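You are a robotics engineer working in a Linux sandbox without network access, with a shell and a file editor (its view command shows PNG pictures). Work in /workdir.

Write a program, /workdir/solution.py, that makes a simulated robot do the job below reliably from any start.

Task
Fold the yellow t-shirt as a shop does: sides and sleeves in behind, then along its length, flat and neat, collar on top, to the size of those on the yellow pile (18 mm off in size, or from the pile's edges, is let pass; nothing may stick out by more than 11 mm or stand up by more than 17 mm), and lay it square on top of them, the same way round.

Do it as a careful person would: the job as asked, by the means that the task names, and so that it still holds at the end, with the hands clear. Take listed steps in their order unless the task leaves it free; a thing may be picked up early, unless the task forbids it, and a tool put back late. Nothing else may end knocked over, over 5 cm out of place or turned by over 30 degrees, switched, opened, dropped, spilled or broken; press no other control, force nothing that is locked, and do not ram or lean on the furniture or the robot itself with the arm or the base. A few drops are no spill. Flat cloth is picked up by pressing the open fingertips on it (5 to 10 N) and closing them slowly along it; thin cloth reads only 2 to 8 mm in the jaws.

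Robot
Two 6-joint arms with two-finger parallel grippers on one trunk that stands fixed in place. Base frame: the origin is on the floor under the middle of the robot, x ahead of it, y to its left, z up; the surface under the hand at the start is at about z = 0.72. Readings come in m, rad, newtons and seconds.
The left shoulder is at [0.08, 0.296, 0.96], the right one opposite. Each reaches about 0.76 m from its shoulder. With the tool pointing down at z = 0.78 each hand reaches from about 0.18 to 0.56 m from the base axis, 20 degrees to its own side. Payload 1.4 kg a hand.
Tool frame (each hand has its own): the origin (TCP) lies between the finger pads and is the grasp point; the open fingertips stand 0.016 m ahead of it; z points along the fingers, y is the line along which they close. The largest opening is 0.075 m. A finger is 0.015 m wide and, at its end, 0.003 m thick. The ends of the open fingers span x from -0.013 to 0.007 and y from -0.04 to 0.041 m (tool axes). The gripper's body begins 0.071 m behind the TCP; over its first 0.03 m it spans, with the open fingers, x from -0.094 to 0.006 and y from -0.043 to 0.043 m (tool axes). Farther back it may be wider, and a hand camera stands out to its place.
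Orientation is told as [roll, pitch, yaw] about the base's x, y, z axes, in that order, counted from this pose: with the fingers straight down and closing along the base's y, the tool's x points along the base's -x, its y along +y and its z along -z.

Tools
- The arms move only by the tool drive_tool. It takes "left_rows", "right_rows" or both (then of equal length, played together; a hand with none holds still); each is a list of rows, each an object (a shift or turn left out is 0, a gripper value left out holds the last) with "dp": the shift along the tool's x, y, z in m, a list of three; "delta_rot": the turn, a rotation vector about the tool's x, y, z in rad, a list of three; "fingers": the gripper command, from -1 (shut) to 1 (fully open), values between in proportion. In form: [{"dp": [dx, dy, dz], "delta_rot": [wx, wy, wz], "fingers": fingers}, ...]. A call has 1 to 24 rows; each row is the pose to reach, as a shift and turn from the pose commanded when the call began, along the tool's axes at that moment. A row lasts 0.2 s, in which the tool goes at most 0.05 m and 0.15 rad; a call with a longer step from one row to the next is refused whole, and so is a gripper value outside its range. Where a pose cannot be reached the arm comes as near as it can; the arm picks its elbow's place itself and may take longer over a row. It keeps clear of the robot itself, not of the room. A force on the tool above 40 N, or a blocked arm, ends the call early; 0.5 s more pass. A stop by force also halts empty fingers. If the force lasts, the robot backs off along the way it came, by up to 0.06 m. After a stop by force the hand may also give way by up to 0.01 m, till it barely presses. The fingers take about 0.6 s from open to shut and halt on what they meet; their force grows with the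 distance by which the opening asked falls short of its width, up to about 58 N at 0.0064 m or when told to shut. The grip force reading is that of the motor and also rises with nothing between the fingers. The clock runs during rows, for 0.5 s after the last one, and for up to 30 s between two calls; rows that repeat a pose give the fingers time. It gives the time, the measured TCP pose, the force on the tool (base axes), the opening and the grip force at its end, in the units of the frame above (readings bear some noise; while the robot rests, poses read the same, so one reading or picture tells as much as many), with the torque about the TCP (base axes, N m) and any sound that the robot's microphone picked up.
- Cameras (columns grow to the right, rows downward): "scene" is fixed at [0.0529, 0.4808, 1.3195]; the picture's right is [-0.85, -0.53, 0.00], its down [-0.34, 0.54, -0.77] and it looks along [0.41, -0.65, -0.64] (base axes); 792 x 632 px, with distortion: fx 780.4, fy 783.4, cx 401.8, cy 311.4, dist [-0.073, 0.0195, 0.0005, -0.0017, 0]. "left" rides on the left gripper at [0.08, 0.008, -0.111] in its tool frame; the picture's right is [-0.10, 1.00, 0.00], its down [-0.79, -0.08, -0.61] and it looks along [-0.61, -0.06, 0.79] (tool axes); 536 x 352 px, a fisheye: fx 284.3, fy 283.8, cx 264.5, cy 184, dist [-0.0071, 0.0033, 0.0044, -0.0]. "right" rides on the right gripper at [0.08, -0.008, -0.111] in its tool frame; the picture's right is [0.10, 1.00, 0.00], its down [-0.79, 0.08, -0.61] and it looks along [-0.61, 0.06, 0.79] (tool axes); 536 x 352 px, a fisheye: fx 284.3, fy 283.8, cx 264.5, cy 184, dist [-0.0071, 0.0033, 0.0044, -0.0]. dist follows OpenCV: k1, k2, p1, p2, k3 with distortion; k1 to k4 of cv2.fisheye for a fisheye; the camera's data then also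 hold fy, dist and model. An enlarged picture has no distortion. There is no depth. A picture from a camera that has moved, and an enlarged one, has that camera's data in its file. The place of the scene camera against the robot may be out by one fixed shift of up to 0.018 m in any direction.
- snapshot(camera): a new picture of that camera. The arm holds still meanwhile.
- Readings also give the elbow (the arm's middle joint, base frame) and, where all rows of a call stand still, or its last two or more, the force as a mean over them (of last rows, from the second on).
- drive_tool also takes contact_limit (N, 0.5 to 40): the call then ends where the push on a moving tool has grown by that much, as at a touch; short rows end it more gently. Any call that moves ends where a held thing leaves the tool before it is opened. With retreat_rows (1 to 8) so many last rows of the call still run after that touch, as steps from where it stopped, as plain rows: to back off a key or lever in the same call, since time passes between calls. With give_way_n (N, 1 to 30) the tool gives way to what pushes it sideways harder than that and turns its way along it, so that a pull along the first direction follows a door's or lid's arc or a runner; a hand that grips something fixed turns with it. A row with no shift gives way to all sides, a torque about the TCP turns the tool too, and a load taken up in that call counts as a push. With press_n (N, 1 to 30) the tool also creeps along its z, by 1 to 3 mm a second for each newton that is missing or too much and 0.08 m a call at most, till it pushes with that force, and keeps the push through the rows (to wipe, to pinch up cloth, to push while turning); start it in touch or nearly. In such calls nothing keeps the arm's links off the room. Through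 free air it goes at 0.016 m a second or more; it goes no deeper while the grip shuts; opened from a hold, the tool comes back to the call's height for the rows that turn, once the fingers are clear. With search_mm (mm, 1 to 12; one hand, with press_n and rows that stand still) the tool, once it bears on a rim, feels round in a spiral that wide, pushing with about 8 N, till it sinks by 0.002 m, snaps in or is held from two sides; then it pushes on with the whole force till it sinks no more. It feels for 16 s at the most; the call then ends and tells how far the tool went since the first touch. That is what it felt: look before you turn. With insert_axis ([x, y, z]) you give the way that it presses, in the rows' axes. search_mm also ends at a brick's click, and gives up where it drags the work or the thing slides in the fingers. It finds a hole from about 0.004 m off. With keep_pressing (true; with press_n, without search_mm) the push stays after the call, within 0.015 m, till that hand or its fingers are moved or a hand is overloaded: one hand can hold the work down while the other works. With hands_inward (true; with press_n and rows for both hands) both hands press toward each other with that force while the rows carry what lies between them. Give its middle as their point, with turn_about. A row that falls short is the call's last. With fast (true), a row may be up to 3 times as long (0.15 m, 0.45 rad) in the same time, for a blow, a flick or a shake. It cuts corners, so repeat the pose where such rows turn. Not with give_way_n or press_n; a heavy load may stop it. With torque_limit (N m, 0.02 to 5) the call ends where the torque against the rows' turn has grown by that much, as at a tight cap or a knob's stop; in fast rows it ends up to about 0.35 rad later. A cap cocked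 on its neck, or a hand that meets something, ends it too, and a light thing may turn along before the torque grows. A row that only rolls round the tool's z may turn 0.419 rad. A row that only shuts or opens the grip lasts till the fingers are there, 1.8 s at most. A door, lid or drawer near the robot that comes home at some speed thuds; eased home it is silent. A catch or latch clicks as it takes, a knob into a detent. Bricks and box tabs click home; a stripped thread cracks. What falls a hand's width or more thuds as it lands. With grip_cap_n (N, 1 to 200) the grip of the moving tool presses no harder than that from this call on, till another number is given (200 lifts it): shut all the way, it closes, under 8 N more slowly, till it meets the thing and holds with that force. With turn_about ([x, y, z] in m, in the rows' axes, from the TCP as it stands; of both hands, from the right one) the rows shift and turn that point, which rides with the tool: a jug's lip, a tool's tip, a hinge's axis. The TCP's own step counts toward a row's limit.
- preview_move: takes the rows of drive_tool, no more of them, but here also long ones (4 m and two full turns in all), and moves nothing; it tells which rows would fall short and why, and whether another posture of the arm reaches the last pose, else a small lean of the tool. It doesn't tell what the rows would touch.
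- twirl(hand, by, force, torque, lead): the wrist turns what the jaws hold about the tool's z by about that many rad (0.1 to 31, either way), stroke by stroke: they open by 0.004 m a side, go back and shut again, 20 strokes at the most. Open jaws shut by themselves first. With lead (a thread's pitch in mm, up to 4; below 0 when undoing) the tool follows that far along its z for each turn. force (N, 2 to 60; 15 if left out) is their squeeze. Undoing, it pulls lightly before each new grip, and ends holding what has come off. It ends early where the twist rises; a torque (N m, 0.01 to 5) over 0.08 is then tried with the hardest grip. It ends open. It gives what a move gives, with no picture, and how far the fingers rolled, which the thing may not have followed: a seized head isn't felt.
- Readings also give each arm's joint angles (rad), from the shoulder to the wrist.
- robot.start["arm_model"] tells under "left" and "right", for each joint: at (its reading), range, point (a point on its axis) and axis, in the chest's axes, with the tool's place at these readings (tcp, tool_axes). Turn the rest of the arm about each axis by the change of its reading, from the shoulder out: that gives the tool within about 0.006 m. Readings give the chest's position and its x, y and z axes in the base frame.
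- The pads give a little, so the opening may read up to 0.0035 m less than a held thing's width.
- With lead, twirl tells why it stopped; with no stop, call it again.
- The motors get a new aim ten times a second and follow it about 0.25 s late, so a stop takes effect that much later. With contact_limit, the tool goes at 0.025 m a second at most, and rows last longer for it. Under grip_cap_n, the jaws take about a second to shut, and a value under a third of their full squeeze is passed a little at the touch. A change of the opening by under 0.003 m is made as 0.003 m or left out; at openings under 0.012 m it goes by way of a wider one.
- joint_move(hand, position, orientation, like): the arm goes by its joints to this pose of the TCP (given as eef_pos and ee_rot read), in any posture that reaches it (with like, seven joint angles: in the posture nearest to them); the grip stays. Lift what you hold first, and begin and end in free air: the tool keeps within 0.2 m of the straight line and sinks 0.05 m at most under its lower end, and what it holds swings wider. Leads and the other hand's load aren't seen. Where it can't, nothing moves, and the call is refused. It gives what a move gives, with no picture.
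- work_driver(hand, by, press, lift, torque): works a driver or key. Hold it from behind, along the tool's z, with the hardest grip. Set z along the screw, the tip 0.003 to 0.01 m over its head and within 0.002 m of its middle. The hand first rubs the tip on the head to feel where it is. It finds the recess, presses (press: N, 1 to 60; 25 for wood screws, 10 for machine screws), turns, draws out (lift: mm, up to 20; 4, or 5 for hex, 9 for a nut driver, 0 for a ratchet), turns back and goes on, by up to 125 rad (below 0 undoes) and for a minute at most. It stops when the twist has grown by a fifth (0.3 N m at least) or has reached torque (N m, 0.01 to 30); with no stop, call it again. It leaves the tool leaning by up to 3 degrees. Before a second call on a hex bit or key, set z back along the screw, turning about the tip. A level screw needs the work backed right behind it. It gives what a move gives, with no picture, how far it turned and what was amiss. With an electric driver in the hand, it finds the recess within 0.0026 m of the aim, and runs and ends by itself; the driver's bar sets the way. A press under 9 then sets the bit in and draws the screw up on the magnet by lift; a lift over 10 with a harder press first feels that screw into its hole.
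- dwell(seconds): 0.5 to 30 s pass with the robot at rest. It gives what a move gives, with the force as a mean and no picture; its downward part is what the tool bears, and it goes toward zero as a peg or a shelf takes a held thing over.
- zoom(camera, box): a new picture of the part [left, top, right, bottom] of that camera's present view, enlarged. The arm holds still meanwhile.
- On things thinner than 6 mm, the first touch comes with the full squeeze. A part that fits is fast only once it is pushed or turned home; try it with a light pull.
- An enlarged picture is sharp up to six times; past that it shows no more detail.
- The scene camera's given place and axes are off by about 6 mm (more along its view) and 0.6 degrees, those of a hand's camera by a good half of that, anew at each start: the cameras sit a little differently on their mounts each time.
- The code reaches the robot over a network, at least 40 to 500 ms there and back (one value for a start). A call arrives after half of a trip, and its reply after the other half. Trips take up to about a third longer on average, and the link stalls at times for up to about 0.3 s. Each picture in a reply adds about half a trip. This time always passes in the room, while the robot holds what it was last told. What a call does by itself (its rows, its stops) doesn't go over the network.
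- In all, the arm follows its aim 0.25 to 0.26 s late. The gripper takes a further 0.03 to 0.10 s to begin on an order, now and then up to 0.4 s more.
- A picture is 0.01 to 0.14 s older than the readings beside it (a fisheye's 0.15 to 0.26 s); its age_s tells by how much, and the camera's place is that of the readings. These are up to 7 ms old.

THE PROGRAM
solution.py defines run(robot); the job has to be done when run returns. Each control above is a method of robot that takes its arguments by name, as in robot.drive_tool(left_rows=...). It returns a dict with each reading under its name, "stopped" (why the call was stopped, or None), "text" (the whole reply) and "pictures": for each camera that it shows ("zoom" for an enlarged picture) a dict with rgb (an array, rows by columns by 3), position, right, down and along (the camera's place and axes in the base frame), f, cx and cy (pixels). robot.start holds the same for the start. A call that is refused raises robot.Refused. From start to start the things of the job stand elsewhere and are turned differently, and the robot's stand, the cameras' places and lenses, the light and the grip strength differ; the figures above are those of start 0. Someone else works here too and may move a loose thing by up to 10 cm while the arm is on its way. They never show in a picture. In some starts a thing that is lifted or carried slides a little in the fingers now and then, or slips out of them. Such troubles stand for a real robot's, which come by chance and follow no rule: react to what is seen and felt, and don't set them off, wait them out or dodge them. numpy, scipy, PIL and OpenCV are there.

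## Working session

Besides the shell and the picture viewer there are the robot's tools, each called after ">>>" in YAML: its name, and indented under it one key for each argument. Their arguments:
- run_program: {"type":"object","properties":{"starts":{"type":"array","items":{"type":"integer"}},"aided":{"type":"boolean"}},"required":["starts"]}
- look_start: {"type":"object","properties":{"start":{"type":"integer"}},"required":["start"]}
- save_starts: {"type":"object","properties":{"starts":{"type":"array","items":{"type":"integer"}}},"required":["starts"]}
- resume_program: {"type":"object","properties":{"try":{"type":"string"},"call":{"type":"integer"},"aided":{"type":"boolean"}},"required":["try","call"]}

Start 0 reads:
clock: 0.0
left_eef_pos: [0.3703, 0.2326, 0.9326]
left_ee_rot: [0.0, -0.004, -0.002]
left_force: [-0.5, 1.2, -0.7]
left_torque: [0.0, -0.01, 0.02]
left_opening: 0.075
left_grip_force: 0.0
left_joint angles: [0.188, 0.349, 0.0, 1.6, 1.189, 1.571, 0.185]
left_elbow: [0.168, 0.2789, 1.2079]
right_eef_pos: [0.3183, -0.1013, 0.9328]
right_ee_rot: [0.007, -0.002, 0.0]
right_force: [-0.4, 0.8, -0.2]
right_torque: [0.05, 0.03, -0.01]
right_opening: 0.075
right_grip_force: 0.1
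right_joint angles: [0.579, 0.351, 0.0, 1.599, 1.187, 1.566, 0.578]
right_elbow: [0.1533, -0.239, 1.2081]
chest position: [-0.0001, -0.0001, 0.96]
chest axes: [[1.0, 0.0, 0.0], [0.0, 1.0, 0.0], [0.0, 0.0, 1.0]]
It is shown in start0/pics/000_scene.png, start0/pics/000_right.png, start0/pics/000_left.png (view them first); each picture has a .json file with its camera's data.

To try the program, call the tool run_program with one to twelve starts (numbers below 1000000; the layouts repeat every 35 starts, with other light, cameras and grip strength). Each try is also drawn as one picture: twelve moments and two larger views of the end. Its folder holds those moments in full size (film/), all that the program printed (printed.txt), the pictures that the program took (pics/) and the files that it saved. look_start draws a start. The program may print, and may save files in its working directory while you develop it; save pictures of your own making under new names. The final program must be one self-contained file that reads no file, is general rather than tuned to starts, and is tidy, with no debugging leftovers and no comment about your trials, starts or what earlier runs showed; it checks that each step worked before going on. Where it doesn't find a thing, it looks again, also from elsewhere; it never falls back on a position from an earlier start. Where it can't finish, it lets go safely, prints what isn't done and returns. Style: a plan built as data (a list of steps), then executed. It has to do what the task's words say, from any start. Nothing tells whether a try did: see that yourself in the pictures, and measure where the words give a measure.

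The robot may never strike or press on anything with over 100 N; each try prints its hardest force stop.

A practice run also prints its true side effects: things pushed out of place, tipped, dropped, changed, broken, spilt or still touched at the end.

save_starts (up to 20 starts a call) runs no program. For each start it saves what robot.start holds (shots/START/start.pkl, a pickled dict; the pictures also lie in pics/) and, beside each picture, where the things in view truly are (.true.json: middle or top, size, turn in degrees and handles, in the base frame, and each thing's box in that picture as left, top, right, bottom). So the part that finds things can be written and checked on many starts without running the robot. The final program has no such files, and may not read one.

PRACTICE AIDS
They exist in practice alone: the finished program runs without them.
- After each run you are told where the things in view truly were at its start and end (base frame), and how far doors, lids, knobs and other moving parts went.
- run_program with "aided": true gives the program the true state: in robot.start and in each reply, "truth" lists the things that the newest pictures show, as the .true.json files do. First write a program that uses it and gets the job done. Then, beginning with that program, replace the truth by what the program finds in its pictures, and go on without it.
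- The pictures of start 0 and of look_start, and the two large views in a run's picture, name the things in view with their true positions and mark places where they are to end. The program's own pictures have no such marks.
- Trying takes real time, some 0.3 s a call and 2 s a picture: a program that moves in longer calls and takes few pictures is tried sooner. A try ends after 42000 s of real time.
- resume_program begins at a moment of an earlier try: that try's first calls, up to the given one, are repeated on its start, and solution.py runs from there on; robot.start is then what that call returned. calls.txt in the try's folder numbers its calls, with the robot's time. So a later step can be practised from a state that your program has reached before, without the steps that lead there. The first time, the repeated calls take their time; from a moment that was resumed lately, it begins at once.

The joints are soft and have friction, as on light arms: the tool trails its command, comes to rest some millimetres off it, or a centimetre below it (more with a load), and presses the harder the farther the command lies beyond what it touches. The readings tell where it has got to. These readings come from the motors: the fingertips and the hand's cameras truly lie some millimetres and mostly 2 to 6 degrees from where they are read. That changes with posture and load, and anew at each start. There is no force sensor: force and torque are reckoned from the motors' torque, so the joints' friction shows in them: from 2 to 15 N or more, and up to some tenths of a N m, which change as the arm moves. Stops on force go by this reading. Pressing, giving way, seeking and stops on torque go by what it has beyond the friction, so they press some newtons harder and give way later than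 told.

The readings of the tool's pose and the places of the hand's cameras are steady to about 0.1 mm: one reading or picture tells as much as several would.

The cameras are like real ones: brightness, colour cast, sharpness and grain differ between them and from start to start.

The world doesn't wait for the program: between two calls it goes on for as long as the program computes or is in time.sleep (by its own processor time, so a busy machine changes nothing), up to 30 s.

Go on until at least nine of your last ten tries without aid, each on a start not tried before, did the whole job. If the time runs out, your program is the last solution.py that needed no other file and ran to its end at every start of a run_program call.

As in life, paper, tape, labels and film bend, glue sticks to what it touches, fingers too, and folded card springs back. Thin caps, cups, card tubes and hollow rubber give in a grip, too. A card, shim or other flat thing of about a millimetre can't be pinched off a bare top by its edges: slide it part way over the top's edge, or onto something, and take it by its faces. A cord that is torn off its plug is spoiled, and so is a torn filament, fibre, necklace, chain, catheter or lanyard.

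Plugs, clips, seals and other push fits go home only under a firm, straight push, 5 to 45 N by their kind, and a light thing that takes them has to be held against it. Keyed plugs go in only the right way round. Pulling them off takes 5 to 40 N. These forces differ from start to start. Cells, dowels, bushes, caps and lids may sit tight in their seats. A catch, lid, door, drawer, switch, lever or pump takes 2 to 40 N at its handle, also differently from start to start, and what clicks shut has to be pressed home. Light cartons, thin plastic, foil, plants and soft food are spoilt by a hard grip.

```bash
cd /workdir; ls -laR . | head -50; for f in start0/pics/*.json; do echo $f; cat $f; echo; done; nproc; free -g; python3 -c "import cv2, numpy, scipy; print(cv2.__version__, numpy.__version__, scipy.__version__)"
```

```text
.:
total 16
drwxr-xr-x  4 agent agent 4096 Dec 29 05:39 .
drwxr-xr-x 22 root  root  4096 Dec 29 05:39 ..
drwxr-xr-x  2 agent agent 4096 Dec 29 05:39 pics
drwxr-xr-x  3 agent agent 4096 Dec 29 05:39 start0

./pics:
total 8
drwxr-xr-x 2 agent agent 4096 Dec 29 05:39 .
drwxr-xr-x 4 agent agent 4096 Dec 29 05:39 ..

./start0:
total 12
drwxr-xr-x 3 agent agent 4096 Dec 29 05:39 .
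drwxr-xr-x 4 agent agent 4096 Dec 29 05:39 ..
drwxr-xr-x 2 agent agent 4096 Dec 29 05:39 pics

./start0/pics:
total 1320
drwxr-xr-x 2 agent agent   4096 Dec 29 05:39 .
drwxr-xr-x 3 agent agent   4096 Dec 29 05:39 ..
-rw-r--r-- 1 agent agent    272 Jan  1  1970 000_left.json
-rw-r--r-- 1 agent agent 286466 Jan  1  1970 000_left.png
-rw-r--r-- 1 agent agent    272 Jan  1  1970 000_right.json
-rw-r--r-- 1 agent agent 290886 Jan  1  1970 000_right.png
-rw-r--r-- 1 agent agent    274 Jan  1  1970 000_scene.json
-rw-r--r-- 1 agent agent 749494 Jan  1  1970 000_scene.png
start0/pics/000_left.json
{"position": [0.2892, 0.2412, 1.043], "right": [0.0985, 0.9952, 0.0011], "down": [0.7847, -0.0784, 0.6149], "along": [0.6121, -0.0596, -0.7886], "f": 284.3, "cx": 264.5, "cy": 184.0, "fy": 283.8, "dist": [-0.0071, 0.0033, 0.0044, -0.0], "model": "fisheye", "age_s": 0.172}
start0/pics/000_right.json
{"position": [0.2377, -0.1097, 1.0427], "right": [-0.0991, 0.9951, 0.0071], "down": [0.7856, 0.0738, 0.6143], "along": [0.6108, 0.0665, -0.789], "f": 284.3, "cx": 264.5, "cy": 184.0, "fy": 283.8, "dist": [-0.0071, 0.0033, 0.0044, -0.0], "model": "fisheye", "age_s": 0.221}
start0/pics/000_scene.json
{"position": [0.0529, 0.4808, 1.3195], "right": [-0.8467, -0.532, 0.0], "down": [-0.3414, 0.5433, -0.767], "along": [0.408, -0.6494, -0.6417], "f": 780.4, "cx": 401.8, "cy": 311.4, "fy": 783.4, "dist": [-0.073, 0.0195, 0.0005, -0.0017, 0], "model": "radial", "age_s": 0.057}
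2
               total        used        free      shared  buff/cache   available
Mem:               3           0           3           0           0           3
Swap:              0           0           0
4.12.0 2.3.5 1.16.1
```

View /workdir/start0/pics/000_scene.png

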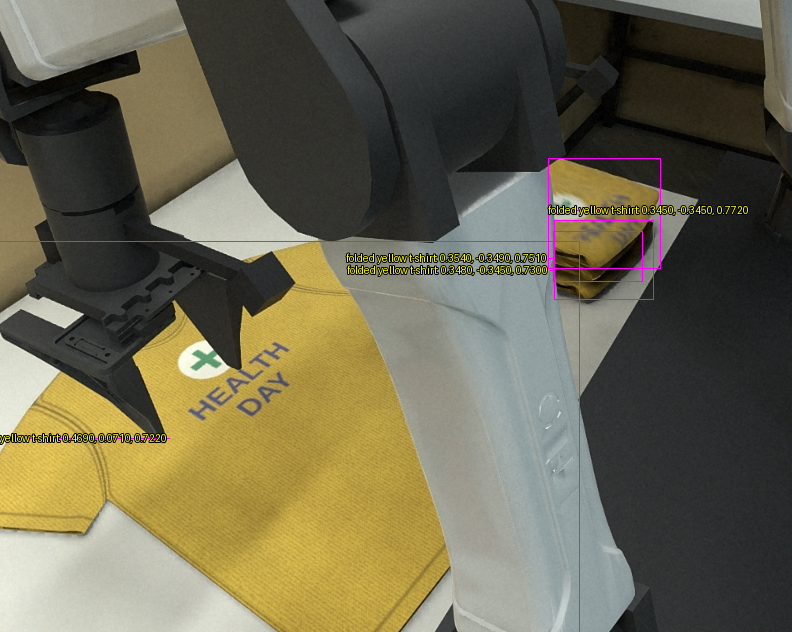

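View /workdir/start0/pics/000_left.png

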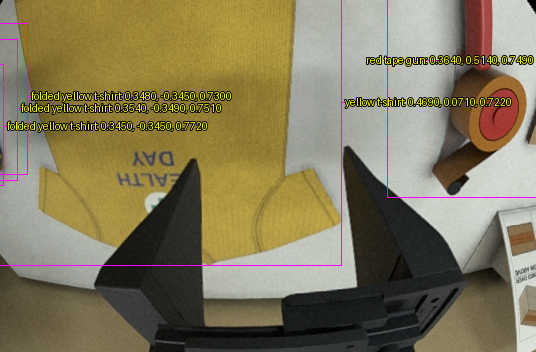

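View /workdir/start0/pics/000_right.png

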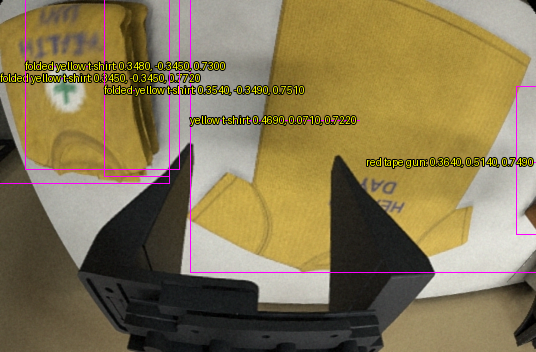

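>>> save_starts:
  starts: [0,1,2,3,4,5,6,7,8,9,10,11,12,13,14,15,16,17,18,19]

```text
shots/0: start.pkl, pics/000_scene.true.json, pics/000_right.true.json, pics/000_left.true.json
shots/1: start.pkl, pics/000_scene.true.json, pics/000_right.true.json, pics/000_left.true.json
shots/2: start.pkl, pics/000_scene.true.json, pics/000_right.true.json, pics/000_left.true.json
shots/3: start.pkl, pics/000_scene.true.json, pics/000_right.true.json, pics/000_left.true.json
shots/4: start.pkl, pics/000_scene.true.json, pics/000_right.true.json, pics/000_left.true.json
shots/5: start.pkl, pics/000_scene.true.json, pics/000_right.true.json, pics/000_left.true.json
shots/6: start.pkl, pics/000_scene.true.json, pics/000_right.true.json, pics/000_left.true.json
shots/7: start.pkl, pics/000_scene.true.json, pics/000_right.true.json, pics/000_left.true.json
shots/8: start.pkl, pics/000_scene.true.json, pics/000_right.true.json, pics/000_left.true.json
shots/9: start.pkl, pics/000_scene.true.json, pics/000_right.true.json, pics/000_left.true.json
shots/10: start.pkl, pics/000_scene.true.json, pics/000_right.true.json, pics/000_left.true.json
shots/11: start.pkl, pics/000_scene.true.json, pics/000_right.true.json, pics/000_left.true.json
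shots/12: start.pkl, pics/000_scene.true.json, pics/000_right.true.json, pics/000_left.true.json
shots/13: start.pkl, pics/000_scene.true.json, pics/000_right.true.json, pics/000_left.true.json
shots/14: start.pkl, pics/000_scene.true.json, pics/000_right.true.json, pics/000_left.true.json
shots/15: start.pkl, pics/000_scene.true.json, pics/000_right.true.json, pics/000_left.true.json
shots/16: start.pkl, pics/000_scene.true.json, pics/000_right.true.json, pics/000_left.true.json
shots/17: start.pkl, pics/000_scene.true.json, pics/000_right.true.json, pics/000_left.true.json
shots/18: start.pkl, pics/000_scene.true.json, pics/000_right.true.json, pics/000_left.true.json
shots/19: start.pkl, pics/000_scene.true.json, pics/000_right.true.json, pics/000_left.true.json
```

>>> look_start:
  start: 1

```text
clock: 0.0
left_eef_pos: [0.3713, 0.1365, 0.9323]
left_ee_rot: [0.0, -0.004, -0.004]
left_force: [-0.7, 0.5, -0.4]
left_torque: [0.01, -0.02, -0.01]
left_opening: 0.0749
left_grip_force: 0.1
left_joint angles: [0.433, 0.468, 0.0, 1.433, 1.237, 1.573, 0.429]
left_elbow: [0.186, 0.2422, 1.1961]
right_eef_pos: [0.2753, -0.1886, 1.0258]
right_ee_rot: [0.004, 0.002, 0.002]
right_force: [-0.3, -0.7, -0.8]
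right_torque: [-0.03, -0.03, 0.01]
right_opening: 0.0749
right_grip_force: 0.1
right_joint angles: [0.403, 0.051, 0.0, 1.592, 1.499, 1.567, 0.401]
right_elbow: [0.091, -0.287, 1.2239]
chest position: [-0.0001, 0.0002, 0.9601]
chest axes: [[1.0, -0.0004, 0.0], [0.0004, 1.0, 0.0], [0.0, 0.0, 1.0]]
pictures: runs/002_start1/pics/000_scene.png, runs/002_start1/pics/000_right.png, runs/002_start1/pics/000_left.png
```

>>> save_starts:
  starts: [20,21,22,23,24,25,26,27,28,29,30,31,32,33,34]

```text
shots/20: start.pkl, pics/000_scene.true.json, pics/000_right.true.json, pics/000_left.true.json
shots/21: start.pkl, pics/000_scene.true.json, pics/000_right.true.json, pics/000_left.true.json
shots/22: start.pkl, pics/000_scene.true.json, pics/000_right.true.json, pics/000_left.true.json
shots/23: start.pkl, pics/000_scene.true.json, pics/000_right.true.json, pics/000_left.true.json
shots/24: start.pkl, pics/000_scene.true.json, pics/000_right.true.json, pics/000_left.true.json
shots/25: start.pkl, pics/000_scene.true.json, pics/000_right.true.json, pics/000_left.true.json
shots/26: start.pkl, pics/000_scene.true.json, pics/000_right.true.json, pics/000_left.true.json
shots/27: start.pkl, pics/000_scene.true.json, pics/000_right.true.json, pics/000_left.true.json
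shots/28: start.pkl, pics/000_scene.true.json, pics/000_right.true.json, pics/000_left.true.json
shots/29: start.pkl, pics/000_scene.true.json, pics/000_right.true.json, pics/000_left.true.json
shots/30: start.pkl, pics/000_scene.true.json, pics/000_right.true.json, pics/000_left.true.json
shots/31: start.pkl, pics/000_scene.true.json, pics/000_right.true.json, pics/000_left.true.json
shots/32: start.pkl, pics/000_scene.true.json, pics/000_right.true.json, pics/000_left.true.json
shots/33: start.pkl, pics/000_scene.true.json, pics/000_right.true.json, pics/000_left.true.json
shots/34: start.pkl, pics/000_scene.true.json, pics/000_right.true.json, pics/000_left.true.json
```

```bash
cd /workdir; ls -R shots/0; cat shots/0/pics/*.true.json; python3 -c "
import pickle
d=pickle.load(open('shots/0/start.pkl','rb'))
for k,v in d.items():
    if k=='pictures':
        for c,p in v.items(): print(c,{a:(b if a!='rgb' else b.shape) for a,b in p.items()})
    else: print(k,v)
"
```

```text
shots/0:
pics
start.pkl

shots/0/pics:
000_left.json
000_left.png
000_left.true.json
000_right.json
000_right.png
000_right.true.json
000_scene.json
000_scene.png
000_scene.true.json
{"time_s": 0.0, "things": [{"name": "yellow t-shirt", "centre": [0.469, 0.071, 0.722], "corners": [[0.574, -0.212, 0.723], [0.617, 0.335, 0.723], [0.224, 0.273, 0.722], [0.196, -0.09, 0.723]], "top_z": 0.728, "own_corners": [[0.224, 0.273, 0.722], [0.196, -0.09, 0.723], [0.574, -0.212, 0.723], [0.617, 0.335, 0.723]], "lies_open": 1.0, "neck": [0.692, 0.054, 0.722], "box": [-21, -65, 341, 265]}, {"name": "folded yellow t-shirt", "centre": [0.345, -0.345, 0.772], "size": [0.215, 0.244, 0.021], "yaw": -93.0, "tilt": 0, "foot_top_z": [0.761, 0.782], "box": [-60, 64, 3, 185]}, {"name": "folded yellow t-shirt", "centre":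 [0.354, -0.349, 0.751], "size": [0.215, 0.244, 0.021], "yaw": -92.0, "tilt": 0, "foot_top_z": [0.739, 0.763], "box": [-60, 39, 17, 180]}, {"name": "folded yellow t-shirt", "centre": [0.348, -0.345, 0.73], "size": [0.215, 0.244, 0.021], "yaw": -95.0, "tilt": 0, "foot_top_z": [0.718, 0.742], "box": [-60, 23, 27, 174]}, {"name": "red tape gun", "centre": [0.364, 0.514, 0.749], "size": [0.307, 0.125, 0.058], "yaw": 10.0, "tilt": 0, "foot_top_z": [0.72, 0.778], "handles": [[0.275, 0.481, 0.749]], "box": [387, -72, 536, 197]}]}{"time_s": 0.0, "things": [{"name": "yellow t-shirt", "centre": [0.469, 0.071, 0.722], "corners": [[0.574, -0.212, 0.723], [0.617, 0.335, 0.723], [0.224, 0.273, 0.722], [0.196, -0.09, 0.723]], "top_z": 0.728, "own_corners": [[0.224, 0.273, 0.722], [0.196, -0.09, 0.723], [0.574, -0.212, 0.723], [0.617, 0.335, 0.723]], "lies_open": 1.0, "neck": [0.692, 0.054, 0.722], "box": [190, -37, 542, 272]}, {"name": "folded yellow t-shirt", "centre": [0.345, -0.345, 0.772], "size": [0.215, 0.244, 0.021], "yaw": -93.0, "tilt": 0, "foot_top_z": [0.761, 0.782], "box": [-26, -30, 169, 183]}, {"name": "folded yellow t-shirt", "centre": [0.354, -0.349, 0.751], "size": [0.215, 0.244, 0.021], "yaw": -92.0, "tilt": 0, "foot_top_z": [0.739, 0.763], "box": [104, -1, 169, 176]}, {"name": "folded yellow t-shirt", "centre": [0.348, -0.345, 0.73], "size": [0.215, 0.244, 0.021], "yaw": -95.0, "tilt": 0, "foot_top_z": [0.718, 0.742], "box": [25, -26, 179, 169]}, {"name": "red tape gun", "centre": [0.364, 0.514, 0.749], "size": [0.307, 0.125, 0.058], "yaw": 10.0, "tilt": 0, "foot_top_z": [0.72, 0.778], "handles": [[0.275, 0.481, 0.749]], "box": [516, 86, 587, 234]}]}{"time_s": 0.0, "things": [{"name": "yellow t-shirt", "centre": [0.469, 0.071, 0.722], "corners": [[0.574, -0.212, 0.723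], [0.617, 0.335, 0.723], [0.224, 0.273, 0.722], [0.196, -0.09, 0.723]], "top_z": 0.728, "own_corners": [[0.224, 0.273, 0.722], [0.196, -0.09, 0.723], [0.574, -0.212, 0.723], [0.617, 0.335, 0.723]], "lies_open": 1.0, "neck": [0.692, 0.054, 0.722], "box": [-4, 241, 579, 637]}, {"name": "folded yellow t-shirt", "centre": [0.345, -0.345, 0.772], "size": [0.215, 0.244, 0.021], "yaw": -93.0, "tilt": 0, "foot_top_z": [0.761, 0.782], "box": [548, 158, 660, 268]}, {"name": "folded yellow t-shirt", "centre": [0.354, -0.349, 0.751], "size": [0.215, 0.244, 0.021], "yaw": -92.0, "tilt": 0, "foot_top_z": [0.739, 0.763], "box": [553, 231, 642, 281]}, {"name": "folded yellow t-shirt", "centre": [0.348, -0.345, 0.73], "size": [0.215, 0.244, 0.021], "yaw": -95.0, "tilt": 0, "foot_top_z": [0.718, 0.742], "box": [554, 220, 653, 299]}, {"name": "red tape gun", "centre": [0.364, 0.514, 0.749], "size": [0.307, 0.125, 0.058], "yaw": 10.0, "tilt": 0, "foot_top_z": [0.72, 0.778], "handles": [[0.275, 0.481, 0.749]]}]}stopped None
text clock: 0.0
left_eef_pos: [0.3703, 0.2326, 0.9326]
left_ee_rot: [0.0, -0.004, -0.002]
left_force: [-0.5, 1.2, -0.7]
left_torque: [0.0, -0.01, 0.02]
left_opening: 0.075
left_grip_force: 0.0
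left_joint angles: [0.188, 0.349, 0.0, 1.6, 1.189, 1.571, 0.185]
left_elbow: [0.168, 0.2789, 1.2079]
right_eef_pos: [0.3183, -0.1013, 0.9328]
right_ee_rot: [0.007, -0.002, 0.0]
right_force: [-0.4, 0.8, -0.2]
right_torque: [0.05, 0.03, -0.01]
right_opening: 0.075
right_grip_force: 0.1
right_joint angles: [0.579, 0.351, 0.0, 1.599, 1.187, 1.566, 0.578]
right_elbow: [0.1533, -0.239, 1.2081]
chest position: [-0.0001, -0.0001, 0.96]
chest axes: [[1.0, 0.0, 0.0], [0.0, 1.0, 0.0], [0.0, 0.0, 1.0]]
clock 0.0
left_eef_pos [0.3703, 0.2326, 0.9326]
left_ee_rot [0.0, -0.004, -0.002]
left_force [-0.5, 1.2, -0.7]
left_torque [0.0, -0.01, 0.02]
left_opening 0.075
left_grip_force 0.0
left_joint angles [0.188, 0.349, 0.0, 1.6, 1.189, 1.571, 0.185]
left_elbow [0.168, 0.2789, 1.2079]
right_eef_pos [0.3183, -0.1013, 0.9328]
right_ee_rot [0.007, -0.002, 0.0]
right_force [-0.4, 0.8, -0.2]
right_torque [0.05, 0.03, -0.01]
right_opening 0.075
right_grip_force 0.1
right_joint angles [0.579, 0.351, 0.0, 1.599, 1.187, 1.566, 0.578]
right_elbow [0.1533, -0.239, 1.2081]
chest position [-0.0001, -0.0001, 0.96]
chest axes [[1.0, 0.0, 0.0], [0.0, 1.0, 0.0], [0.0, 0.0, 1.0]]
scene {'position': array([0.0529, 0.4808, 1.3195]), 'right': array([-0.8467, -0.532 ,  0.    ]), 'down': array([-0.3414,  0.5433, -0.767 ]), 'along': array([ 0.408 , -0.6494, -0.6417]), 'f': 780.4, 'cx': 401.8, 'cy': 311.4, 'fy': 783.4, 'dist': array([-0.073 ,  0.0195,  0.0005, -0.0017,  0.    ]), 'model': 'radial', 'age_s': 0.057, 'rgb': (632, 792, 3)}
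right {'position': array([ 0.2377, -0.1097,  1.0427]), 'right': array([-0.0991,  0.9951,  0.0071]), 'down': array([0.7856, 0.0738, 0.6143]), 'along': array([ 0.6108,  0.0665, -0.789 ]), 'f': 284.3, 'cx': 264.5, 'cy': 184.0, 'fy': 283.8, 'dist': array([-0.0071,  0.0033,  0.0044, -0.    ]), 'model': 'fisheye', 'age_s': 0.221, 'rgb': (352, 536, 3)}
left {'position': array([0.2892, 0.2412, 1.043 ]), 'right': array([0.0985, 0.9952, 0.0011]), 'down': array([ 0.7847, -0.0784,  0.6149]), 'along': array([ 0.6121, -0.0596, -0.7886]), 'f': 284.3, 'cx': 264.5, 'cy': 184.0, 'fy': 283.8, 'dist': array([-0.0071,  0.0033,  0.0044, -0.    ]), 'model': 'fisheye', 'age_s': 0.172, 'rgb': (352, 536, 3)}
arm_model {'left': {'at': [0.18832, 0.34924, 0.0, 1.60117, 1.18857, 1.57167, 0.18588], 'range': [[-2.58309, 3.01942], [-1.53589, 2.05949], [0.0, 0.0], [0.03491, 3.05433], [-1.53589, 1.53589], [0.03491, 3.10669], [-2.05949, 2.05949]], 'point': [[0.06, 0.3, -0.0409], [0.0796, 0.2962, 0.0], [0.0796, 0.2962, 0.0], [0.1684, 0.2793, 0.2481], [0.4137, 0.2326, 0.213], [0.4528, 0.2252, 0.1392], [0.4141, 0.2326, 0.1037]], 'axis': [[0.0, 0.0, -1.0], [0.1872, 0.9823, 0.0], [0.0, 0.0, 0.0], [0.1872, 0.9823, 0.0], [0.1872, 0.9823, 0.0], [0.9823, -0.1872, 0.0027], [-0.0029, -0.0003, 1.0]], 'slides': [False, False, False, False, False, False, False], 'tcp': [0.3704, 0.2327, -0.0274], 'tool_axes': [[-1.0, 0.0025, -0.0029], [0.0025, 1.0, 0.0003], [0.0029, 0.0003, -1.0]]}, 'right': {'at': [0.57858, 0.35081, 0.0, 1.5989, 1.187, 1.56573, 0.57858], 'range': [[-2.58309, 3.01942], [-1.53589, 2.05949], [0.0, 0.0], [0.03491, 3.05433], [-1.53589, 1.53589], [0.03491, 3.10669], [-2.05949, 2.05949]], 'point': [[0.06, -0.3, -0.0409], [0.0767, -0.289, 0.0], [0.0767, -0.289, 0.0], [0.1527, -0.2394, 0.2479], [0.3618, -0.1028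, 0.213], [0.3952, -0.081, 0.1392], [0.3622, -0.1024, 0.1037]], 'axis': [[0.0, 0.0, 1.0], [-0.5469, 0.8372, 0.0], [0.0, 0.0, 0.0], [-0.5469, 0.8372, 0.0], [-0.5469, 0.8372, 0.0], [-0.8372, -0.5469, -0.0048], [0.0013, 0.0069, -1.0]], 'slides': [False, False, False, False, False, False, False], 'tcp': [0.3184, -0.1015, -0.0273], 'tool_axes': [[-1.0, -0.0002, -0.0013], [-0.0002, 1.0, 0.0069], [0.0013, 0.0069, -1.0]]}}
```

```bash
cd /workdir; cat > truths.py <<'E'
import json,glob
for s in range(35):
    seen={}
    for c in ['scene','left','right']:
        for t in json.load(open(f'shots/{s}/pics/000_{c}.true.json'))['things']:
            seen[(t['name'],tuple(t['centre']))]=t
    print('--',s)
    for (n,c),t in sorted(seen.items()):
        if 'neck' in t: print('  ',n,c,t['own_corners'],t['neck'])
        else: print('  ',n,c,t.get('size'),t.get('yaw'))
E
python3 truths.py
```

```text
-- 0
   folded yellow t-shirt (0.345, -0.345, 0.772) [0.215, 0.244, 0.021] -93.0
   folded yellow t-shirt (0.348, -0.345, 0.73) [0.215, 0.244, 0.021] -95.0
   folded yellow t-shirt (0.354, -0.349, 0.751) [0.215, 0.244, 0.021] -92.0
   red tape gun (0.364, 0.514, 0.749) [0.307, 0.125, 0.058] 10.0
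   yellow t-shirt (0.469, 0.071, 0.722) [[0.224, 0.273, 0.722], [0.196, -0.09, 0.723], [0.574, -0.212, 0.723], [0.617, 0.335, 0.723]] [0.692, 0.054, 0.722]
-- 1
   folded yellow t-shirt (0.438, -0.461, 0.772) [0.215, 0.244, 0.021] -95.0
   folded yellow t-shirt (0.442, -0.462, 0.73) [0.215, 0.244, 0.021] -96.0
   folded yellow t-shirt (0.447, -0.466, 0.751) [0.215, 0.244, 0.021] -94.0
   red tape gun (0.364, 0.414, 0.749) [0.307, 0.125, 0.058] 10.0
   yellow t-shirt (0.46, 0.001, 0.722) [[0.222, 0.21, 0.722], [0.182, -0.152, 0.723], [0.556, -0.286, 0.722], [0.616, 0.26, 0.722]] [0.683, -0.023, 0.722]
-- 2
   folded yellow t-shirt (0.418, -0.409, 0.772) [0.215, 0.244, 0.021] -95.0
   folded yellow t-shirt (0.421, -0.411, 0.73) [0.215, 0.244, 0.021] -97.0
   folded yellow t-shirt (0.427, -0.414, 0.751) [0.215, 0.244, 0.021] -94.0
   yellow t-shirt (0.48, 0.045, 0.722) [[0.203, 0.2, 0.722], [0.24, -0.163, 0.723], [0.634, -0.215, 0.723], [0.578, 0.331, 0.723]] [0.703, 0.068, 0.722]
-- 3
   folded yellow t-shirt (0.475, -0.548, 0.772) [0.215, 0.244, 0.021] -88.0
   folded yellow t-shirt (0.479, -0.544, 0.73) [0.215, 0.244, 0.021] -90.0
   folded yellow t-shirt (0.488, -0.547, 0.751) [0.215, 0.244, 0.021] -87.0
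   red tape gun (0.414, 0.364, 0.749) [0.307, 0.125, 0.058] 10.0
   yellow t-shirt (0.506, -0.073, 0.722) [[0.275, 0.144, 0.722], [0.223, -0.217, 0.723], [0.593, -0.363, 0.723], [0.67, 0.18, 0.723]] [0.728, -0.105, 0.722]
-- 4
   folded yellow t-shirt (0.31, -0.403, 0.772) [0.215, 0.244, 0.021] -90.0
   folded yellow t-shirt (0.313, -0.4, 0.73) [0.215, 0.244, 0.021] -92.0
   folded yellow t-shirt (0.321, -0.404, 0.751) [0.215, 0.244, 0.021] -89.0
   red tape gun (0.364, 0.464, 0.749) [0.307, 0.125, 0.058] 10.0
   yellow t-shirt (0.434, 0.064, 0.722) [[0.173, 0.245, 0.722], [0.175, -0.12, 0.723], [0.562, -0.21, 0.723], [0.559, 0.339, 0.723]] [0.658, 0.065, 0.722]
-- 5
   folded yellow t-shirt (0.328, -0.399, 0.772) [0.215, 0.244, 0.021] -76.0
   folded yellow t-shirt (0.333, -0.389, 0.73) [0.215, 0.244, 0.021] -78.0
   folded yellow t-shirt (0.34, -0.393, 0.751) [0.215, 0.244, 0.021] -75.0
   red tape gun (0.364, 0.464, 0.749) [0.307, 0.125, 0.058] 10.0
   yellow t-shirt (0.42, -0.006, 0.722) [[0.163, 0.18, 0.722], [0.158, -0.185, 0.723], [0.543, -0.282, 0.723], [0.551, 0.266, 0.723]] [0.644, -0.01, 0.722]
-- 6
   folded yellow t-shirt (0.469, -0.378, 0.772) [0.215, 0.244, 0.021] -85.0
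   folded yellow t-shirt (0.475, -0.371, 0.73) [0.215, 0.244, 0.021] -86.0
   folded yellow t-shirt (0.482, -0.373, 0.751) [0.215, 0.244, 0.021] -84.0
   yellow t-shirt (0.437, 0.103, 0.722) [[0.177, 0.284, 0.722], [0.178, -0.081, 0.723], [0.565, -0.171, 0.723], [0.563, 0.378, 0.723]] [0.661, 0.104, 0.722]
-- 7
   folded yellow t-shirt (0.405, -0.291, 0.772) [0.215, 0.244, 0.021] -96.0
   folded yellow t-shirt (0.408, -0.293, 0.73) [0.215, 0.244, 0.021] -98.0
   folded yellow t-shirt (0.414, -0.297, 0.751) [0.215, 0.244, 0.021] -95.0
   red tape gun (0.414, 0.564, 0.749) [0.307, 0.125, 0.058] 10.0
   yellow t-shirt (0.52, 0.118, 0.722) [[0.272, 0.316, 0.722], [0.25, -0.048, 0.723], [0.63, -0.163, 0.722], [0.663, 0.385, 0.723]] [0.744, 0.105, 0.722]
-- 8
   folded yellow t-shirt (0.352, -0.369, 0.772) [0.215, 0.244, 0.021] -87.0
   folded yellow t-shirt (0.358, -0.363, 0.73) [0.215, 0.244, 0.021] -88.0
   folded yellow t-shirt (0.365, -0.366, 0.751) [0.215, 0.244, 0.021] -86.0
   red tape gun (0.414, 0.514, 0.749) [0.307, 0.125, 0.058] 10.0
   yellow t-shirt (0.539, 0.093, 0.722) [[0.281, 0.278, 0.722], [0.277, -0.087, 0.723], [0.663, -0.183, 0.723], [0.669, 0.366, 0.723]] [0.763, 0.09, 0.722]
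-- 9
   red tape gun (0.414, 0.514, 0.749) [0.307, 0.125, 0.058] 10.0
   yellow t-shirt (0.504, 0.095, 0.722) [[0.235, 0.264, 0.722], [0.255, -0.101, 0.723], [0.645, -0.172, 0.722], [0.616, 0.376, 0.722]] [0.728, 0.108, 0.722]
-- 10
   folded yellow t-shirt (0.416, -0.48, 0.772) [0.215, 0.244, 0.021] -91.0
   folded yellow t-shirt (0.419, -0.479, 0.73) [0.215, 0.244, 0.021] -93.0
   folded yellow t-shirt (0.425, -0.482, 0.751) [0.215, 0.244, 0.021] -90.0
   red tape gun (0.364, 0.414, 0.749) [0.307, 0.125, 0.058] 10.0
   yellow t-shirt (0.497, -0.004, 0.722) [[0.229, 0.166, 0.722], [0.246, -0.198, 0.723], [0.636, -0.272, 0.723], [0.611, 0.276, 0.723]] [0.721, 0.007, 0.722]
-- 11
   folded yellow t-shirt (0.359, -0.447, 0.772) [0.215, 0.244, 0.021] -91.0
   folded yellow t-shirt (0.369, -0.449, 0.751) [0.215, 0.244, 0.021] -90.0
   red tape gun (0.364, 0.464, 0.749) [0.307, 0.125, 0.058] 10.0
   yellow t-shirt (0.467, 0.023, 0.722) [[0.238, 0.243, 0.722], [0.183, -0.118, 0.723], [0.551, -0.267, 0.723], [0.633, 0.276, 0.723]] [0.688, -0.01, 0.722]
-- 12
   folded yellow t-shirt (0.442, -0.472, 0.772) [0.215, 0.244, 0.021] -81.0
   folded yellow t-shirt (0.447, -0.463, 0.73) [0.215, 0.244, 0.021] -82.0
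   folded yellow t-shirt (0.454, -0.467, 0.751) [0.215, 0.244, 0.021] -80.0
   yellow t-shirt (0.479, -0.027, 0.722) [[0.21, 0.141, 0.722], [0.23, -0.223, 0.723], [0.62, -0.294, 0.723], [0.591, 0.254, 0.723]] [0.703, -0.015, 0.722]
-- 13
   folded yellow t-shirt (0.343, -0.514, 0.772) [0.215, 0.244, 0.021] -76.0
   folded yellow t-shirt (0.348, -0.504, 0.73) [0.215, 0.244, 0.021] -77.0
   folded yellow t-shirt (0.355, -0.508, 0.751) [0.215, 0.244, 0.021] -75.0
   red tape gun (0.364, 0.364, 0.749) [0.307, 0.125, 0.058] 10.0
   yellow t-shirt (0.471, -0.071, 0.722) [[0.222, 0.126, 0.722], [0.202, -0.239, 0.723], [0.583, -0.352, 0.723], [0.612, 0.196, 0.723]] [0.695, -0.083, 0.722]
-- 14
   folded yellow t-shirt (0.336, -0.34, 0.772) [0.215, 0.244, 0.021] -92.0
   folded yellow t-shirt (0.339, -0.339, 0.73) [0.215, 0.244, 0.021] -93.0
   folded yellow t-shirt (0.346, -0.342, 0.751) [0.215, 0.244, 0.021] -91.0
   red tape gun (0.364, 0.514, 0.749) [0.307, 0.125, 0.058] 10.0
   yellow t-shirt (0.466, 0.065, 0.722) [[0.199, 0.237, 0.722], [0.214, -0.128, 0.723], [0.604, -0.204, 0.723], [0.581, 0.345, 0.723]] [0.69, 0.074, 0.722]
-- 15
   folded yellow t-shirt (0.333, -0.498, 0.772) [0.215, 0.244, 0.021] -92.0
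   folded yellow t-shirt (0.336, -0.497, 0.73) [0.215, 0.244, 0.021] -94.0
   folded yellow t-shirt (0.342, -0.501, 0.751) [0.215, 0.244, 0.021] -91.0
   red tape gun (0.364, 0.364, 0.749) [0.307, 0.125, 0.058] 10.0
   yellow t-shirt (0.473, -0.069, 0.722) [[0.219, 0.121, 0.722], [0.208, -0.244, 0.723], [0.591, -0.348, 0.723], [0.608, 0.201, 0.723]] [0.697, -0.076, 0.722]
-- 16
   folded yellow t-shirt (0.355, -0.312, 0.772) [0.215, 0.244, 0.021] -74.0
   folded yellow t-shirt (0.36, -0.302, 0.73) [0.215, 0.244, 0.021] -75.0
   folded yellow t-shirt (0.367, -0.307, 0.751) [0.215, 0.244, 0.021] -73.0
   red tape gun (0.364, 0.564, 0.749) [0.307, 0.125, 0.058] 10.0
   yellow t-shirt (0.458, 0.095, 0.722) [[0.199, 0.278, 0.722], [0.198, -0.087, 0.723], [0.584, -0.18, 0.722], [0.585, 0.369, 0.723]] [0.682, 0.095, 0.722]
-- 17
   folded yellow t-shirt (0.325, -0.448, 0.772) [0.215, 0.244, 0.021] -94.0
   folded yellow t-shirt (0.329, -0.449, 0.73) [0.215, 0.244, 0.021] -95.0
   folded yellow t-shirt (0.334, -0.452, 0.751) [0.215, 0.244, 0.021] -92.0
   red tape gun (0.364, 0.464, 0.749) [0.307, 0.125, 0.058] 10.0
   yellow t-shirt (0.449, 0.065, 0.722) [[0.177, 0.229, 0.722], [0.203, -0.135, 0.723], [0.595, -0.199, 0.723], [0.556, 0.348, 0.723]] [0.672, 0.081, 0.722]
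-- 18
   folded yellow t-shirt (0.326, -0.405, 0.772) [0.215, 0.244, 0.021] -94.0
   folded yellow t-shirt (0.329, -0.406, 0.73) [0.215, 0.244, 0.021] -96.0
   folded yellow t-shirt (0.335, -0.409, 0.751) [0.215, 0.244, 0.021] -93.0
   red tape gun (0.364, 0.464, 0.749) [0.307, 0.125, 0.058] 10.0
   yellow t-shirt (0.468, 0.053, 0.722) [[0.215, 0.244, 0.722], [0.202, -0.121, 0.723], [0.586, -0.226, 0.723], [0.604, 0.322, 0.723]] [0.692, 0.045, 0.722]
-- 19
   folded yellow t-shirt (0.347, -0.449, 0.772) [0.215, 0.244, 0.021] -76.0
   folded yellow t-shirt (0.351, -0.439, 0.73) [0.215, 0.244, 0.021] -78.0
   folded yellow t-shirt (0.358, -0.443, 0.751) [0.215, 0.244, 0.021] -75.0
   red tape gun (0.364, 0.414, 0.749) [0.307, 0.125, 0.058] 10.0
   yellow t-shirt (0.417, -0.001, 0.722) [[0.151, 0.172, 0.722], [0.164, -0.192, 0.723], [0.554, -0.27, 0.723], [0.534, 0.278, 0.723]] [0.641, 0.007, 0.722]
-- 20
   folded yellow t-shirt (0.366, -0.451, 0.772) [0.215, 0.244, 0.021] -88.0
   folded yellow t-shirt (0.371, -0.446, 0.73) [0.215, 0.244, 0.021] -89.0
   folded yellow t-shirt (0.379, -0.449, 0.751) [0.215, 0.244, 0.021] -87.0
   red tape gun (0.364, 0.464, 0.749) [0.307, 0.125, 0.058] 10.0
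   yellow t-shirt (0.466, 0.045, 0.722) [[0.18, 0.183, 0.722], [0.239, -0.177, 0.723], [0.635, -0.205, 0.723], [0.547, 0.337, 0.723]] [0.687, 0.081, 0.722]
-- 21
   folded yellow t-shirt (0.433, -0.379, 0.772) [0.215, 0.244, 0.021] -87.0
   folded yellow t-shirt (0.439, -0.373, 0.73) [0.215, 0.244, 0.021] -88.0
   folded yellow t-shirt (0.446, -0.376, 0.751) [0.215, 0.244, 0.021] -86.0
   red tape gun (0.364, 0.514, 0.749) [0.307, 0.125, 0.058] 10.0
   yellow t-shirt (0.468, 0.095, 0.722) [[0.22, 0.293, 0.722], [0.198, -0.071, 0.723], [0.578, -0.186, 0.723], [0.611, 0.362, 0.723]] [0.692, 0.082, 0.722]
-- 22
   folded yellow t-shirt (0.315, -0.384, 0.772) [0.215, 0.244, 0.021] -100.0
   folded yellow t-shirt (0.318, -0.389, 0.73) [0.215, 0.244, 0.021] -101.0
   folded yellow t-shirt (0.323, -0.394, 0.751) [0.215, 0.244, 0.021] -99.0
   red tape gun (0.364, 0.464, 0.749) [0.307, 0.125, 0.058] 10.0
   yellow t-shirt (0.483, 0.021, 0.722) [[0.237, 0.222, 0.722], [0.211, -0.142, 0.723], [0.589, -0.262, 0.723], [0.63, 0.285, 0.723]] [0.706, 0.005, 0.722]
-- 23
   folded yellow t-shirt (0.354, -0.401, 0.772) [0.215, 0.244, 0.021] -79.0
   folded yellow t-shirt (0.359, -0.391, 0.73) [0.215, 0.244, 0.021] -80.0
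   folded yellow t-shirt (0.366, -0.395, 0.751) [0.215, 0.244, 0.021] -78.0
   red tape gun (0.364, 0.464, 0.749) [0.307, 0.125, 0.058] 10.0
   yellow t-shirt (0.48, 0.047, 0.722) [[0.217, 0.225, 0.722], [0.224, -0.14, 0.723], [0.611, -0.225, 0.723], [0.602, 0.323, 0.723]] [0.704, 0.051, 0.722]
-- 24
   folded yellow t-shirt (0.357, -0.349, 0.772) [0.215, 0.244, 0.021] -104.0
   folded yellow t-shirt (0.361, -0.351, 0.73) [0.215, 0.244, 0.021] -105.0
   folded yellow t-shirt (0.365, -0.36, 0.751) [0.215, 0.244, 0.021] -103.0
   red tape gun (0.364, 0.514, 0.749) [0.307, 0.125, 0.058] 10.0
   yellow t-shirt (0.443, 0.09, 0.722) [[0.175, 0.259, 0.722], [0.193, -0.105, 0.723], [0.583, -0.177, 0.723], [0.556, 0.371, 0.723]] [0.667, 0.102, 0.722]
-- 25
   folded yellow t-shirt (0.365, -0.403, 0.772) [0.215, 0.244, 0.021] -82.0
   folded yellow t-shirt (0.371, -0.394, 0.73) [0.215, 0.244, 0.021] -84.0
   folded yellow t-shirt (0.378, -0.398, 0.751) [0.215, 0.244, 0.021] -81.0
   yellow t-shirt (0.455, 0.025, 0.722) [[0.177, 0.178, 0.722], [0.216, -0.184, 0.723], [0.611, -0.234, 0.723], [0.551, 0.311, 0.723]] [0.678, 0.049, 0.722]
-- 26
   folded yellow t-shirt (0.483, -0.343, 0.772) [0.215, 0.244, 0.021] -86.0
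   folded yellow t-shirt (0.489, -0.337, 0.73) [0.215, 0.244, 0.021] -88.0
   folded yellow t-shirt (0.496, -0.34, 0.751) [0.215, 0.244, 0.021] -85.0
   red tape gun (0.414, 0.564, 0.749) [0.307, 0.125, 0.058] 10.0
   yellow t-shirt (0.481, 0.152, 0.722) [[0.219, 0.331, 0.722], [0.224, -0.034, 0.723], [0.612, -0.12, 0.723], [0.604, 0.428, 0.723]] [0.705, 0.155, 0.722]
-- 27
   folded yellow t-shirt (0.383, -0.418, 0.772) [0.215, 0.244, 0.021] -93.0
   folded yellow t-shirt (0.386, -0.418, 0.73) [0.215, 0.244, 0.021] -94.0
   folded yellow t-shirt (0.392, -0.421, 0.751) [0.215, 0.244, 0.021] -92.0
   red tape gun (0.364, 0.464, 0.749) [0.307, 0.125, 0.058] 10.0
   yellow t-shirt (0.475, 0.024, 0.722) [[0.223, 0.218, 0.722], [0.208, -0.147, 0.723], [0.59, -0.255, 0.723], [0.613, 0.293, 0.723]] [0.699, 0.015, 0.722]
-- 28
   folded yellow t-shirt (0.314, -0.41, 0.772) [0.215, 0.244, 0.021] -96.0
   folded yellow t-shirt (0.317, -0.413, 0.73) [0.215, 0.244, 0.021] -97.0
   folded yellow t-shirt (0.322, -0.417, 0.751) [0.215, 0.244, 0.021] -95.0
   red tape gun (0.364, 0.464, 0.749) [0.307, 0.125, 0.058] 10.0
   yellow t-shirt (0.487, 0.04, 0.722) [[0.252, 0.253, 0.722], [0.206, -0.109, 0.723], [0.578, -0.248, 0.723], [0.647, 0.296, 0.723]] [0.709, 0.011, 0.722]
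-- 29
   red tape gun (0.364, 0.514, 0.749) [0.307, 0.125, 0.058] 10.0
   yellow t-shirt (0.428, 0.082, 0.722) [[0.158, 0.249, 0.722], [0.18, -0.115, 0.723], [0.571, -0.184, 0.723], [0.538, 0.364, 0.723]] [0.652, 0.096, 0.722]
-- 30
   folded yellow t-shirt (0.396, -0.445, 0.772) [0.215, 0.244, 0.021] -106.0
   folded yellow t-shirt (0.4, -0.447, 0.73) [0.215, 0.244, 0.021] -107.0
   folded yellow t-shirt (0.404, -0.456, 0.751) [0.215, 0.244, 0.021] -105.0
   yellow t-shirt (0.475, -0.042, 0.722) [[0.227, 0.157, 0.722], [0.204, -0.207, 0.723], [0.584, -0.324, 0.723], [0.619, 0.224, 0.723]] [0.699, -0.056, 0.722]
-- 31
   folded yellow t-shirt (0.37, -0.311, 0.772) [0.215, 0.244, 0.021] -95.0
   folded yellow t-shirt (0.373, -0.312, 0.73) [0.215, 0.244, 0.021] -96.0
   folded yellow t-shirt (0.379, -0.316, 0.751) [0.215, 0.244, 0.021] -94.0
   red tape gun (0.414, 0.514, 0.749) [0.307, 0.125, 0.058] 10.0
   yellow t-shirt (0.522, 0.096, 0.722) [[0.244, 0.25, 0.722], [0.283, -0.113, 0.723], [0.677, -0.163, 0.723], [0.619, 0.382, 0.723]] [0.745, 0.12, 0.722]
-- 32
   folded yellow t-shirt (0.321, -0.368, 0.772) [0.215, 0.244, 0.021] -97.0
   folded yellow t-shirt (0.325, -0.371, 0.73) [0.215, 0.244, 0.021] -98.0
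   folded yellow t-shirt (0.33, -0.375, 0.751) [0.215, 0.244, 0.021] -96.0
   red tape gun (0.364, 0.464, 0.749) [0.307, 0.125, 0.058] 10.0
   yellow t-shirt (0.45, 0.039, 0.722) [[0.172, 0.192, 0.722], [0.212, -0.171, 0.723], [0.606, -0.22, 0.723], [0.546, 0.325, 0.723]] [0.673, 0.063, 0.722]
-- 33
   folded yellow t-shirt (0.353, -0.329, 0.772) [0.215, 0.244, 0.021] -87.0
   folded yellow t-shirt (0.359, -0.323, 0.73) [0.215, 0.244, 0.021] -88.0
   folded yellow t-shirt (0.366, -0.326, 0.751) [0.215, 0.244, 0.021] -85.0
   red tape gun (0.414, 0.514, 0.749) [0.307, 0.125, 0.058] 10.0
   yellow t-shirt (0.492, 0.098, 0.722) [[0.25, 0.303, 0.722], [0.217, -0.06, 0.723], [0.594, -0.186, 0.723], [0.643, 0.36, 0.723]] [0.715, 0.078, 0.722]
-- 34
   folded yellow t-shirt (0.316, -0.333, 0.772) [0.215, 0.244, 0.021] -96.0
   folded yellow t-shirt (0.319, -0.336, 0.73) [0.215, 0.244, 0.021] -98.0
   folded yellow t-shirt (0.324, -0.34, 0.751) [0.215, 0.244, 0.021] -95.0
   red tape gun (0.364, 0.514, 0.749) [0.307, 0.125, 0.058] 10.0
   yellow t-shirt (0.439, 0.097, 0.722) [[0.173, 0.27, 0.722], [0.187, -0.095, 0.723], [0.576, -0.172, 0.723], [0.555, 0.376, 0.723]] [0.663, 0.106, 0.722]
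```

```bash
cd /workdir; mkdir -p v; python3 -c "
import pickle,numpy as np,cv2
for b in range(3):
    rows=[]
    for s in range(b*12,min(35,b*12+12)):
        d=pickle.load(open(f'shots/{s}/start.pkl','rb'))['pictures']
        a=cv2.resize(d['scene']['rgb'],(330,264)); l=cv2.resize(d['left']['rgb'],(402,264)); r=cv2.resize(d['right']['rgb'],(402,264))
        im=np.hstack([a,r,l]).copy(); cv2.putText(im,str(s),(5,25),0,1,(255,0,0),2); rows.append(im)
    while len(rows)<12: rows.append(rows[0]*0)
    cv2.imwrite(f'v/all{b}.jpg',np.hstack([np.vstack(rows[:6]),np.vstack(rows[6:])])[:,:,::-1])
"
```

```text
(no output)
```

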